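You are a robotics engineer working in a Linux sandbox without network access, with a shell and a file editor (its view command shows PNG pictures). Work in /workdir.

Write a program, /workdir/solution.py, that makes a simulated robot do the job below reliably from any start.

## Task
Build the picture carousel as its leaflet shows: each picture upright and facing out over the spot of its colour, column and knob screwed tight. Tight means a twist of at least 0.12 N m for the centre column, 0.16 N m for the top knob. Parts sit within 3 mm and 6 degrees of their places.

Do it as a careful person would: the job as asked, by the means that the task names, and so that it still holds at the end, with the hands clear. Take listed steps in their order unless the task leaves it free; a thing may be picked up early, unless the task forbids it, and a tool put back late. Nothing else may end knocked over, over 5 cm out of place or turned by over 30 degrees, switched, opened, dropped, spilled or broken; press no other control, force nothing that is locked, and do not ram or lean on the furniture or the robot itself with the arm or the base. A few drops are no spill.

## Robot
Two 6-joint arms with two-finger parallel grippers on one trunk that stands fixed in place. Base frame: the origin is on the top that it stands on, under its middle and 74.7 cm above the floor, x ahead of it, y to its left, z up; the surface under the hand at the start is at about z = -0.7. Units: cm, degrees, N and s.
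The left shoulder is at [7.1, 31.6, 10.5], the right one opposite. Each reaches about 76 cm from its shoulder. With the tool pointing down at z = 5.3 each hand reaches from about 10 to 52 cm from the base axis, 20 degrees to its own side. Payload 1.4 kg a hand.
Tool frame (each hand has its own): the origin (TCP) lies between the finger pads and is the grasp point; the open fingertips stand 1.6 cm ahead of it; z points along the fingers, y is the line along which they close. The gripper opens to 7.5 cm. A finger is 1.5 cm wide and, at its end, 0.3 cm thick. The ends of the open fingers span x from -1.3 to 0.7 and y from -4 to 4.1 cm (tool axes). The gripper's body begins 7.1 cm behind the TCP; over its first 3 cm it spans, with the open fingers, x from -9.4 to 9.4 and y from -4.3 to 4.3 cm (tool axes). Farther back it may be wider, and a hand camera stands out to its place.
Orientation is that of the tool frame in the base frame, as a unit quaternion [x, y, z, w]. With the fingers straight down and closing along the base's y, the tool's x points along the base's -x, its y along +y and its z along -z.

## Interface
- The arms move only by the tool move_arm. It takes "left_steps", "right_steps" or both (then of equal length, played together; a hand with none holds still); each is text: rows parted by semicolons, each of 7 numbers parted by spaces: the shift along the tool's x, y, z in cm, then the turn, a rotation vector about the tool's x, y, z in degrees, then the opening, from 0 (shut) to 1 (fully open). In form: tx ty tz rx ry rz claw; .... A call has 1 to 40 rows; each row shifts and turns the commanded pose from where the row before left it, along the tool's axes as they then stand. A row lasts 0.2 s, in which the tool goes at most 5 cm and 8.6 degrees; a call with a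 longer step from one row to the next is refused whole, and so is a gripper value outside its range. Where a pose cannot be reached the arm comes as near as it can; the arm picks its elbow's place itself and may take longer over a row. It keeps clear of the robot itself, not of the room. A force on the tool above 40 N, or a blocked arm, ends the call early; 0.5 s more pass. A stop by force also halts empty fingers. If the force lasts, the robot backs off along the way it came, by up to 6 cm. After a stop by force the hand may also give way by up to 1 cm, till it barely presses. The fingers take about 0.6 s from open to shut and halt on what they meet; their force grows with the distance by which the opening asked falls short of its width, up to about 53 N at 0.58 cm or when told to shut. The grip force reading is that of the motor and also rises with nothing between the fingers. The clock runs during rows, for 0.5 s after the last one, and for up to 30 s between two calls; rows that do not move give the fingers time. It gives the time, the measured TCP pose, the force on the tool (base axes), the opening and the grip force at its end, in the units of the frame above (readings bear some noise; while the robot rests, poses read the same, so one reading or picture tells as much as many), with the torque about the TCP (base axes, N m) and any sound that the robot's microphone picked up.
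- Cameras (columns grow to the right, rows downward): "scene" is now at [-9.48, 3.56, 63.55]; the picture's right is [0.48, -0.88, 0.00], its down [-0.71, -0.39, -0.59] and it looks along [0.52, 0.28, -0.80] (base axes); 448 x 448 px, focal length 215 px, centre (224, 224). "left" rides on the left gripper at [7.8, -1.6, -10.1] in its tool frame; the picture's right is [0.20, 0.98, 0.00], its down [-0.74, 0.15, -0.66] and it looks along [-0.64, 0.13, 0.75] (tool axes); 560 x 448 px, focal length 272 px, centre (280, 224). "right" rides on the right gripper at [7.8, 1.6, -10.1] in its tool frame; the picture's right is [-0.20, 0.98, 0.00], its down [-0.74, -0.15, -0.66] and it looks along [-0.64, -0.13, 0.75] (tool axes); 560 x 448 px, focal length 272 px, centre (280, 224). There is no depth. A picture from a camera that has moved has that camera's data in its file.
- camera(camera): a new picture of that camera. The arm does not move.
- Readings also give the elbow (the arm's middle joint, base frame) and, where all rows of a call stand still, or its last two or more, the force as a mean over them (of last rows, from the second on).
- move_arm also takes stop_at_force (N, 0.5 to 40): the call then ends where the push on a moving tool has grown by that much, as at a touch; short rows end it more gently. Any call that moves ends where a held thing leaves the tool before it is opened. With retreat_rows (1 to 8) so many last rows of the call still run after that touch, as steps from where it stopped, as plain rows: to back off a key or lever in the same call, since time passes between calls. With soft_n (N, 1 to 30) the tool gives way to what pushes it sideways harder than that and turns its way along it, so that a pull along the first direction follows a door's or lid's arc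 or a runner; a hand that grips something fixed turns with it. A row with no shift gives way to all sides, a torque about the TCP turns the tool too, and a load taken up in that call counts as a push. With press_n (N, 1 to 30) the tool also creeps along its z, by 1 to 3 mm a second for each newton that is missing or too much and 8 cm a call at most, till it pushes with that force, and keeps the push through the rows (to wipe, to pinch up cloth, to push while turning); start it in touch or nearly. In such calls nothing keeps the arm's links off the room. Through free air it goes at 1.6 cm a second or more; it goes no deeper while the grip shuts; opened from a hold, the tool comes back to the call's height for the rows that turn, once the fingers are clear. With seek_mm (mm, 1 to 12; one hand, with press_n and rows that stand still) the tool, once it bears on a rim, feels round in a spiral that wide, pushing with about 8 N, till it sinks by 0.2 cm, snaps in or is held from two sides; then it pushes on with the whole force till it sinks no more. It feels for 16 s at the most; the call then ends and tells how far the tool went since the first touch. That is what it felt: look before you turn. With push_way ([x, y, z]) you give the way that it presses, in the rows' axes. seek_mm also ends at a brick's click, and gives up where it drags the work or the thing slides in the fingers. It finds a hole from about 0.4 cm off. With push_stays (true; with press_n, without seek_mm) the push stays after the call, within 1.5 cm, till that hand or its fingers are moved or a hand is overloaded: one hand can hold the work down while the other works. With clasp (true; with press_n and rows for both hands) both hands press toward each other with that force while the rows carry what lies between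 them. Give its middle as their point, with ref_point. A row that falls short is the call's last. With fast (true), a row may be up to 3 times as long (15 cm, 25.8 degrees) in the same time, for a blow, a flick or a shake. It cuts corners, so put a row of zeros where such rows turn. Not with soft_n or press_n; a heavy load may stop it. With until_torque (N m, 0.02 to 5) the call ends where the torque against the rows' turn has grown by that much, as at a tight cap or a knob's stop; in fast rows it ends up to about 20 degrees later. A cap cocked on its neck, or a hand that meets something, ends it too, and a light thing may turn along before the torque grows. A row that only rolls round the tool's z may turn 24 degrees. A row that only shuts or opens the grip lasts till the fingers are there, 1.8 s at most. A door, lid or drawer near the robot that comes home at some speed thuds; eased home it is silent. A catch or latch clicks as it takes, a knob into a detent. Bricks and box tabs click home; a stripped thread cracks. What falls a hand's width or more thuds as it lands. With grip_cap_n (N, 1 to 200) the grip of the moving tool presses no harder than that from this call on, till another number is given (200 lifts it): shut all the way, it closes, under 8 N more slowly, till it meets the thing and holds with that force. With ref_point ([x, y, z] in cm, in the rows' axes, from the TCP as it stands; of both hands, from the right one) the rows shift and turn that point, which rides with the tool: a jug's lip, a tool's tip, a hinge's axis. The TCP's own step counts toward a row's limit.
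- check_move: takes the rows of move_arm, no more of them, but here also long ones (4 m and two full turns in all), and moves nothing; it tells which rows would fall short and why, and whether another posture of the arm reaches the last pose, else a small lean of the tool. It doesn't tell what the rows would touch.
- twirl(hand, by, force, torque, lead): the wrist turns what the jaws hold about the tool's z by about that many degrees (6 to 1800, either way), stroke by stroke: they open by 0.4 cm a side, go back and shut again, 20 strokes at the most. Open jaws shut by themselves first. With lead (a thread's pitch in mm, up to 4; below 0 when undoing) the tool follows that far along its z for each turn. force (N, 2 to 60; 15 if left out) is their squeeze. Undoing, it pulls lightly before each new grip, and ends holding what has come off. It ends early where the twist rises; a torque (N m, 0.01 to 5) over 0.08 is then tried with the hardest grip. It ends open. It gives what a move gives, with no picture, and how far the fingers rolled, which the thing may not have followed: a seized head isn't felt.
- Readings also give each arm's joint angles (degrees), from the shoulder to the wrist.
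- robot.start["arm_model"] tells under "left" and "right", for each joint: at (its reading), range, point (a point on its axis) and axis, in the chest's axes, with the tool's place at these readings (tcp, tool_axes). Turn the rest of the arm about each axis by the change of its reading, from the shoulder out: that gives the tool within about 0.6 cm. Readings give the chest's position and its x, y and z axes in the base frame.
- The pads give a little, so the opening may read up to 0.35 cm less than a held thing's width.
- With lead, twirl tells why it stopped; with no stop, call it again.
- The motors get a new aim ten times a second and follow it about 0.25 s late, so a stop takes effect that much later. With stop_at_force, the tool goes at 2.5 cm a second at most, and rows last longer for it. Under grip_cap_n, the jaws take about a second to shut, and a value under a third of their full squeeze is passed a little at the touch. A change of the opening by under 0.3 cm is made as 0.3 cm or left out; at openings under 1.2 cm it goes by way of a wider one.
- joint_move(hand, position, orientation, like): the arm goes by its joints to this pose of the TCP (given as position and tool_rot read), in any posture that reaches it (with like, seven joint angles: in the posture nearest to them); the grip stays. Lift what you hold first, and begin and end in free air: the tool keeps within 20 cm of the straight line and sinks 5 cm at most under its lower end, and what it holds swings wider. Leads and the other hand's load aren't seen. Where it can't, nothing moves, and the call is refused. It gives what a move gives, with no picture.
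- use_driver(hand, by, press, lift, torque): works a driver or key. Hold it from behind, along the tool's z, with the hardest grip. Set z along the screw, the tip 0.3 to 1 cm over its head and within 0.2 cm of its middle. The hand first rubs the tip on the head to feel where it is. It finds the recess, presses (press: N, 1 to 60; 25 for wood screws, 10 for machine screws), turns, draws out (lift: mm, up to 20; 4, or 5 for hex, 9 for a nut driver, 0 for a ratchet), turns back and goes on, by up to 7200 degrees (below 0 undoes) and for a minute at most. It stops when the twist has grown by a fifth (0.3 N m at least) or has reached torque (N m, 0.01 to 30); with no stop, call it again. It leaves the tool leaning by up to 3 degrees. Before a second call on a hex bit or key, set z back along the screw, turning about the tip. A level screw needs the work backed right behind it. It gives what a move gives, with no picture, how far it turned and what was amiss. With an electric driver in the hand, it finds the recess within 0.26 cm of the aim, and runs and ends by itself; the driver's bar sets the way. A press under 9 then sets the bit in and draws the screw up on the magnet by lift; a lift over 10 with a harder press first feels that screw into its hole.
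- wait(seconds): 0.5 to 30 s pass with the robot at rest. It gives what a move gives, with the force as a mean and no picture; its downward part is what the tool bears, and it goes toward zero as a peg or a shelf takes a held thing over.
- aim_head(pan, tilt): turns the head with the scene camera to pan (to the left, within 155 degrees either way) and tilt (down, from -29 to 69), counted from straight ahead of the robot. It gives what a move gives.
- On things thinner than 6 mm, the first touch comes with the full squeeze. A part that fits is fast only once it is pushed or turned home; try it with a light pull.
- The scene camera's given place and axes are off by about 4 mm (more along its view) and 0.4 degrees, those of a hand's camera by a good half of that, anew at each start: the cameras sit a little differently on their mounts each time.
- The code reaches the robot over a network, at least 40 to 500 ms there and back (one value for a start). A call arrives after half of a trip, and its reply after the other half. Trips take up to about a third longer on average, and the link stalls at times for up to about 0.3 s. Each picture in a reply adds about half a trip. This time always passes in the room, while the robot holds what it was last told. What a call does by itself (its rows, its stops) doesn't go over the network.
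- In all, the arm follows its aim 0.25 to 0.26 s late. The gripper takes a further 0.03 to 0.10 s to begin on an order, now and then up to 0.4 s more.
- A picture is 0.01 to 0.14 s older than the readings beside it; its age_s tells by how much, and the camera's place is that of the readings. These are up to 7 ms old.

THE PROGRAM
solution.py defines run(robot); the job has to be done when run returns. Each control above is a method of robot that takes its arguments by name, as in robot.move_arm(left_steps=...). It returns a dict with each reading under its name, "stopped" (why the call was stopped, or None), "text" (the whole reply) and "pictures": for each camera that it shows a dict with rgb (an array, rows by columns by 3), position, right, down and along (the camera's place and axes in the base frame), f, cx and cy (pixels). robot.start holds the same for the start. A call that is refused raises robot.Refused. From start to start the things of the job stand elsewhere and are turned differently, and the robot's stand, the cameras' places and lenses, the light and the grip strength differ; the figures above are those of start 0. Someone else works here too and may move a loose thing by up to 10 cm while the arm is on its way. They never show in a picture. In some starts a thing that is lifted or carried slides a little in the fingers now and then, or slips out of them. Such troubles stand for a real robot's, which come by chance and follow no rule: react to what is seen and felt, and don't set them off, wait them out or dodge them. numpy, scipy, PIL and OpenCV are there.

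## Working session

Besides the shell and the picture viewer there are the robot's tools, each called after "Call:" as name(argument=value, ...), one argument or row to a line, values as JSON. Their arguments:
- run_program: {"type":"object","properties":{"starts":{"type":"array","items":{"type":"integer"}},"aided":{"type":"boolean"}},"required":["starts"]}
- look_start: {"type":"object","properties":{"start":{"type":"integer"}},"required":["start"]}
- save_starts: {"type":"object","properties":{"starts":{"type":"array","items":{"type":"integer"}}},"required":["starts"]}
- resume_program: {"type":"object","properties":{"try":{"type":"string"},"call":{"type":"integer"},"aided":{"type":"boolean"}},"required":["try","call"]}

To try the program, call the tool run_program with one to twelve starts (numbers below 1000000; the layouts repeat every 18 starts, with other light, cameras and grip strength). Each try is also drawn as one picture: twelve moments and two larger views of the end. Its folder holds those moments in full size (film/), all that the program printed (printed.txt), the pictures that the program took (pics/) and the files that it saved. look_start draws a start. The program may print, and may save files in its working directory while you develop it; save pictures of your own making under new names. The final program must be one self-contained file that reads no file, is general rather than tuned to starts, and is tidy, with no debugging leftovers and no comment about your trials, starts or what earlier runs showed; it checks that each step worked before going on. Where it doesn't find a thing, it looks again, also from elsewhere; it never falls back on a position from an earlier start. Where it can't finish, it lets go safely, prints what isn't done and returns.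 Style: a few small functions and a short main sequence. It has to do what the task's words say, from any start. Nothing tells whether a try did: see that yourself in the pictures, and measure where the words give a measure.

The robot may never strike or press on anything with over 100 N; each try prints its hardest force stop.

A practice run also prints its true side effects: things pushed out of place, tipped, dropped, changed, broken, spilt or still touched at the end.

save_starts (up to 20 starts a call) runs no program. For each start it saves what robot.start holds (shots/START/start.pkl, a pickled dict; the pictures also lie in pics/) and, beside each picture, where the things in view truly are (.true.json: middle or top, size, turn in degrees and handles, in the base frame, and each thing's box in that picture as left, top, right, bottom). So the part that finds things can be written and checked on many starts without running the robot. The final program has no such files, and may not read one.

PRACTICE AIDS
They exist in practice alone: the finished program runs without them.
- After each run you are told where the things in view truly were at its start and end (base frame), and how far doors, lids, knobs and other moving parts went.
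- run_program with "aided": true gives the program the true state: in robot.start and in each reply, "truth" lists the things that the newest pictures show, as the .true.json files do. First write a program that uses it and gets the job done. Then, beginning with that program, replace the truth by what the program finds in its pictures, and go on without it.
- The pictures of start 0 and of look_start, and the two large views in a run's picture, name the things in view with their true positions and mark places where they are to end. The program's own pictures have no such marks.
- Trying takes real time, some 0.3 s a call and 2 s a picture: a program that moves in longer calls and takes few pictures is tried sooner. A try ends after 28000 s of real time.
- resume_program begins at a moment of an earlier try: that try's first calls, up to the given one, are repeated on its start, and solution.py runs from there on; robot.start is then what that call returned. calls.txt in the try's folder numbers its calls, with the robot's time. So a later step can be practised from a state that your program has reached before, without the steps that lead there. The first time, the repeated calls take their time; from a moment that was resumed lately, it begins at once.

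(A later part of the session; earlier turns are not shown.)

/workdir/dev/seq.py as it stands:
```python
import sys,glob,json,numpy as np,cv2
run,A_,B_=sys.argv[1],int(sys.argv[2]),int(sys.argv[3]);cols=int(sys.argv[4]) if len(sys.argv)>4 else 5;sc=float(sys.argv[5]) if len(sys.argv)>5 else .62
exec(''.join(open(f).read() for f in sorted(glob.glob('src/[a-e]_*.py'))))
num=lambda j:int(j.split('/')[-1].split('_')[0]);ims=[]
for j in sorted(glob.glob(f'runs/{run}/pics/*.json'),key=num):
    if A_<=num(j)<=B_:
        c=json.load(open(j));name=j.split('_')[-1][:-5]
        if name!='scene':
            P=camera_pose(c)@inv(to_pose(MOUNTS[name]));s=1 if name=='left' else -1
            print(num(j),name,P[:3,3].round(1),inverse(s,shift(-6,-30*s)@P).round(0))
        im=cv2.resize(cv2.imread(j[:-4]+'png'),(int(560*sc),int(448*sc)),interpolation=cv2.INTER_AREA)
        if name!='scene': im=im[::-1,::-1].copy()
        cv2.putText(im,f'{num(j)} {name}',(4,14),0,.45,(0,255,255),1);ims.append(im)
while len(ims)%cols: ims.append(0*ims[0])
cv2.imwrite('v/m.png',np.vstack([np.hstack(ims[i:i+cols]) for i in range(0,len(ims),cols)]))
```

View /workdir/v/m.png

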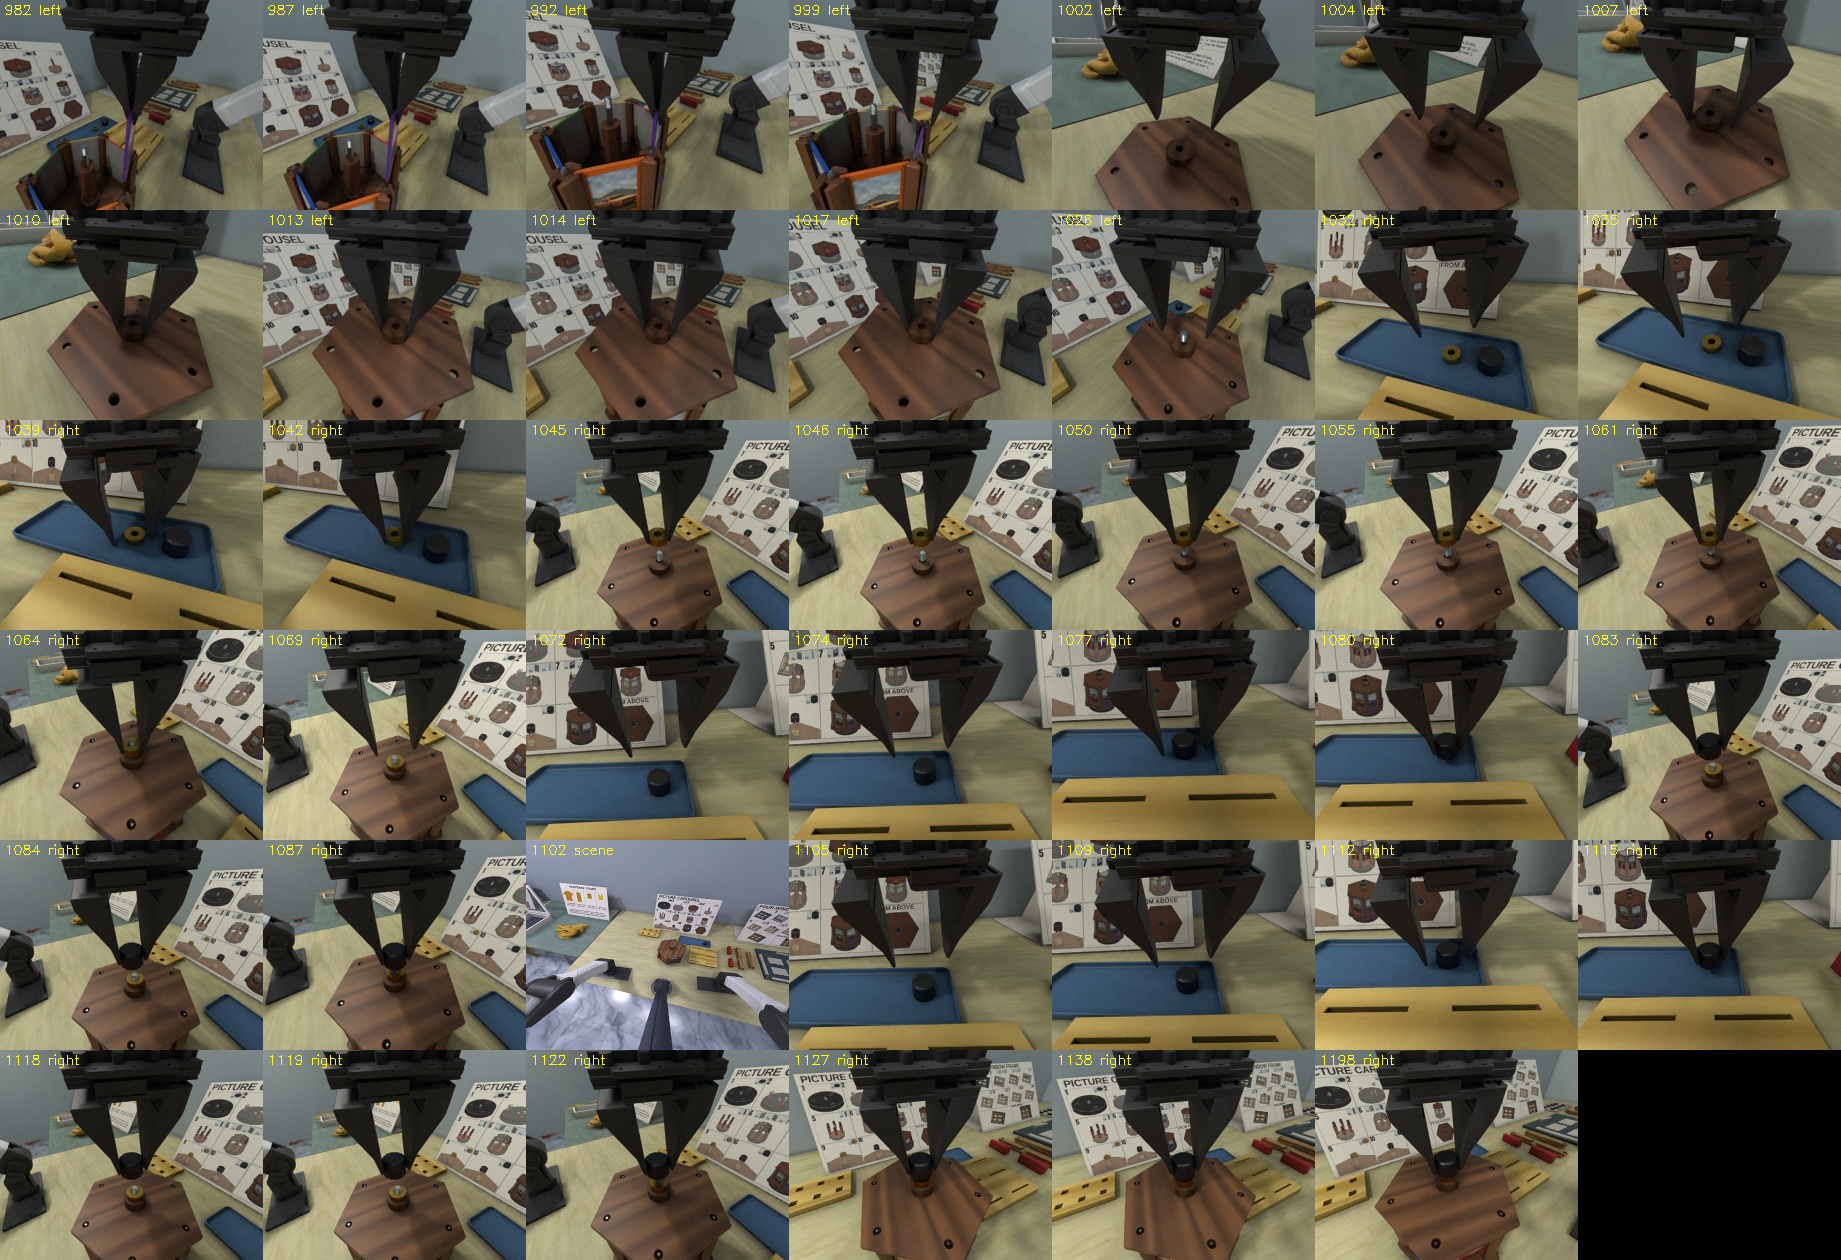

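```bash
cd /workdir && python3 dev/seq.py 054_start610 60 156 7 0.47 | head -100
```

```text
61 right [ 42.2 -14.    2.1] [24. 37. 79. 61. 90. -3.]
65 right [ 42.  -14.1   3.7] [24. 37. 76. 65. 90. -3.]
68 right [30.3 -6.5  6.5] [44. 17. 98. 57. 91.  7.]
70 right [30.3 -6.5  6.5] [44. 17. 98. 57. 91.  7.]
75 right [30.2 -7.   4.8] [44. 20. 98. 57. 91.  4.]
82 right [30.4 -7.3  6.1] [43. 19. 96. 59. 92.  7.]
85 right [ 43.9 -17.8   5.7] [18. 25. 89. 52. 92.  6.]
88 right [ 44.4 -21.    4. ] [13. 27. 89. 52. 91.  2.]
91 right [ 43.9 -21.1   2.2] [14. 30. 89. 52. 91.  2.]
95 right [ 43.5 -21.2   3.5] [14. 30. 86. 56. 91.  2.]
98 right [24.1 -2.5  6.8] [ 56.  10. 106.  50.  91.   4.]
99 right [24.1 -2.5  6.8] [ 56.  10. 106.  50.  91.   4.]
103 right [24.1 -2.9  4.6] [ 56.  14. 106.  50.  91.   5.]
109 right [24.2 -3.2  6.2] [ 56.  12. 104.  53.  91.   5.]
112 right [ 43.9 -17.8   5.3] [19. 26. 89. 52. 90. -7.]
117 right [ 42.7 -14.5   4. ] [23. 28. 88. 52. 90. -3.]
126 right [ 36.4 -20.   13.2] [ 17.  15.  85.  75.  85. -13.]
128 right [ 42.7 -14.2   5.4] [24. 31. 80. 60. 91. -4.]
131 right [ 42.8 -14.6   4. ] [24. 33. 80. 59. 91. -4.]
135 right [ 42.5 -14.7   2.3] [24. 36. 80. 60. 91. -4.]
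138 right [ 42.1 -14.9   3.5] [24. 36. 78. 63. 91. -4.]
142 right [23.9 -9.4  7. ] [ 50.   1. 115.  53.  90.  -3.]
143 right [23.9 -9.4  7. ] [ 50.   1. 115.  53.  90.  -3.]
149 right [23.6 -9.9  4.6] [ 49.   7. 115.  54.  91.   1.]
154 right [23.7 -9.9  6.3] [ 49.   4. 114.  56.  91.   1.]
```

```bash
cd /workdir && cmp solution.py runs/054_start611/solution.py && echo "identical to the file that ran"; grep -n -E "open\(|imread|imwrite|pickle|np\.load|np\.save|truth|TODO|debug|^import|^from" solution.py; grep -n -i -E "#.*(start [0-9]|trial|run [0-9]|earlier)" solution.py; tail -70 solution.py
```

```text
identical to the file that ran
7:from collections import namedtuple
8:from contextlib import suppress
9:from itertools import islice, permutations
11:import cv2
12:import numpy as np
13:from numpy.linalg import inv, norm
14:from scipy.optimize import linear_sum_assignment
15:from scipy.spatial import ConvexHull
16:from scipy.spatial.transform import Rotation
508:    """One arm: where it is told to be (aim), where it reads (q), and how the truth differs from that."""
655:    def open(self, gap):
1108:    arm.open(0)
1153:    arm.open(gap_for(part))
1272:    arm.open(gap_for(part))
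1296:        arm.open(max(arm.opening, min(arm.gap + 1.7, FULL_GAP)))
1608:        arm.open(gap_for(part) + 0.4)

def fit_column(bench):
    table = bench.turntable
    persist(confirm, bench, bench.column)
    if min(arm.distance(bench.column.pose()) for arm in bench.arms) > 61:  # the hand that gets there leans too much for screwing
        over_glides = rot("z", bench.glide_heading - yaw_of(table.pose()) + np.arange(0, 360, 120)) @ shift(3.9, 0, 1.75)
        persist(set_aside, bench, bench.column, table, over_glides)
    persist(screw, bench, bench.column, 4.1, 3.5, 0.12)


def fit_posts(bench):
    heading, distance = yaw_of(bench.turntable.pose()), bench.arms[0].distance
    turn = wrap(bench.glide_heading + 30 - heading, 60)  # a push on a socket right beyond a glide could lever the plate off its pin
    if abs(turn) > 6:
        persist(turn_table, bench, heading + turn)
    sockets = [rot("z", 60 * k) @ shift(SOCKETS[0, 0], 0, 0.75) for k in range(6)]
    sockets.sort(key=lambda socket: -distance(bench.turntable.pose() @ socket))
    for post, socket in zip(sorted(bench.posts, key=lambda post: distance(post.pose())), sockets):
        seats = socket @ rot("z", np.arange(0, 360, 120))
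        present(bench, post, seats, range(-120, 181, 60))
        persist(mount, bench, post, bench.turntable, seats)


def fit_pictures(bench):
    table, border = bench.turntable, np.array([(x, -0.15, 8.35) for x in np.linspace(-2.4, 2.4, 9)])
    dots, borders = [at_height(ring(5, 0.2, 0, spot), 1.75) for spot in SPOTS], [apply(picture.local, border) for picture in bench.pictures]
    spots = persist(tell_colours, bench, table, dots, [np.roll(range(6), turn) for turn in range(6)])
    pictures = persist(tell_colours, bench, bench.picture_rack, borders, list(permutations(range(6))))
    for colour in COLOURS:
        picture = bench.pictures[pictures[colour]]
        seat = rot("z", 120 + 60 * spots[colour]) @ shift(0, -5.72, 1.75)
        present(bench, picture, seat[None], range(-165, 181, 15))
        persist(slot, bench, picture, seat)


def fit_roof(bench):
    persist(draw_near, bench, bench.roof)
    persist(mount, bench, bench.roof, bench.turntable, shift(0, 0, 10.5) @ rot("z", np.arange(0, 360, 60)))


def fit_collar(bench):
    persist(mount, bench, bench.collar, bench.turntable, shift(0, 0, 12.45) @ ANY_TURN)


def fit_knob(bench):
    seats, rack = bench.turntable.pose() @ shift(0, 0, 13.85) @ ANY_TURN, bench.picture_rack
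    arm = persist(choose, bench, bench.knob, seats, 0)[0]
    if arm.distance(seats[0]) > max(39, bench.other(arm).distance(seats[0])):  # a stretched arm screws badly: pass the knob on
        spots = shift([-3.1, -3.1, 3.1, 3.1], [-6, 6, -6, 6], 1.6)
        persist(set_aside, bench, bench.knob, rack, min(spots, key=lambda spot: bench.other(arm).distance(rack.pose() @ spot))[None])
    persist(screw, bench, bench.knob, 13.85, 13.25, 0.16)


def run(robot):
    bench = Bench(robot)
    steps = {"survey": get_ready, "glides": fit_glides, "turntable": fit_turntable, "column": fit_column, "posts": fit_posts,
             "pictures": fit_pictures, "roof": fit_roof, "collar": fit_collar, "knob": fit_knob}
    try:
        for name, step in list(steps.items()):
            step(bench)
            del steps[name]
        print("The carousel is built.")
    except (Trouble, Lost) as trouble:
        print(f"Giving up, since {trouble}. Not done: {', '.join(steps)}.")
    for arm in bench.arms:
        with suppress(Trouble):
            withdraw(arm)
            if arm.held:
                put_back(bench, arm)
            bench.park(arm)
```

View /workdir/v/m.png

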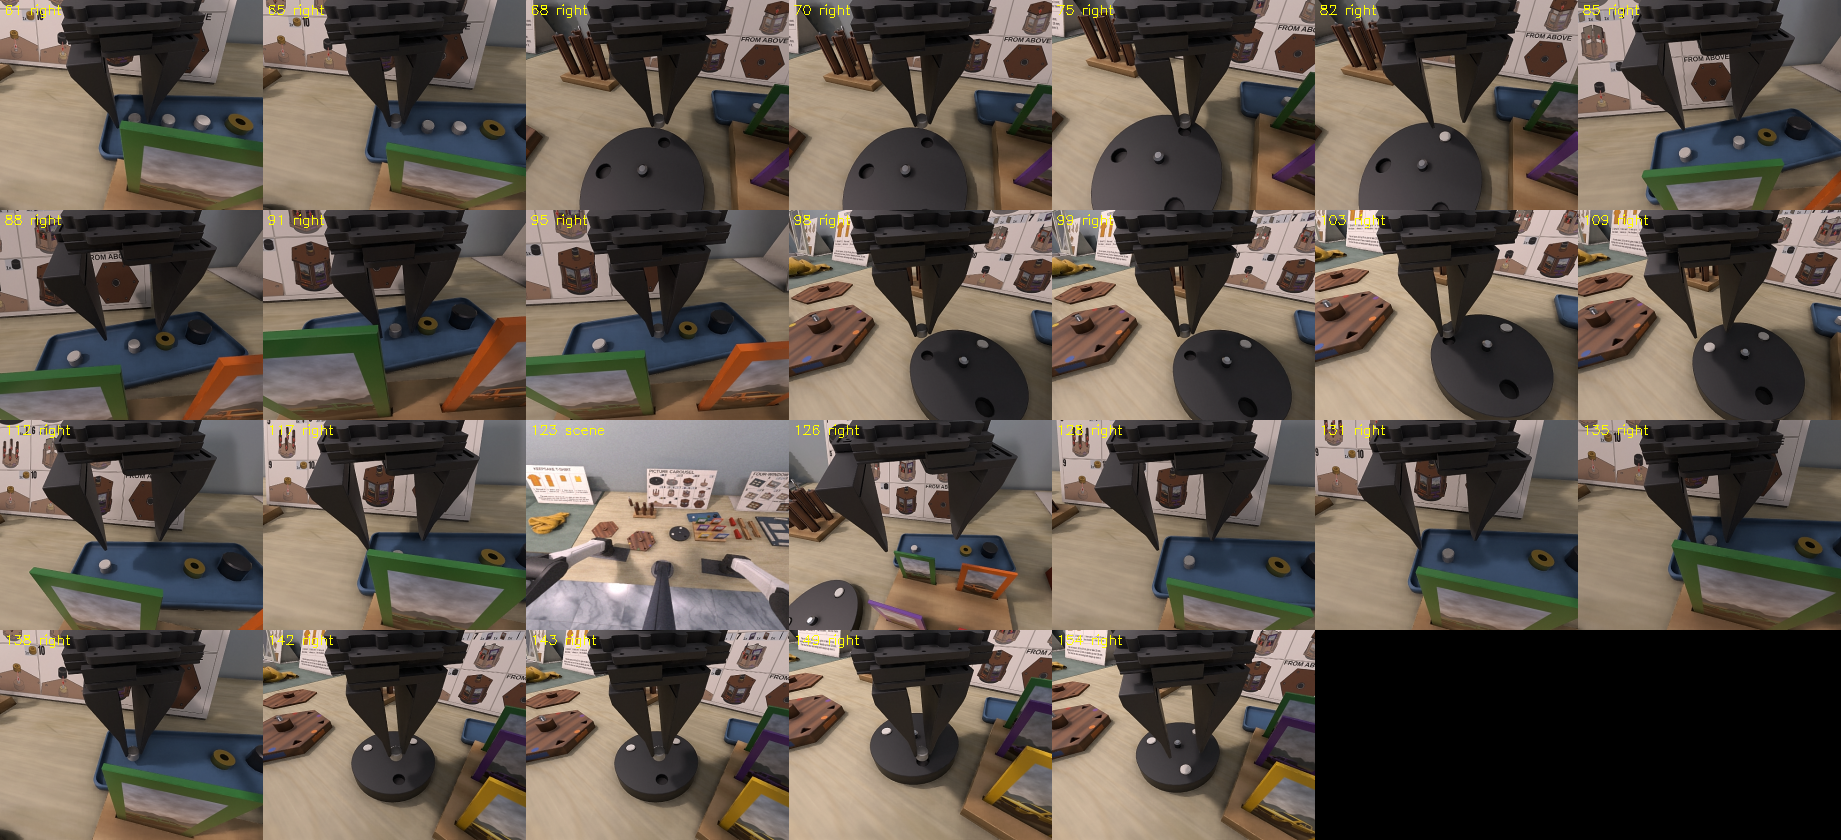

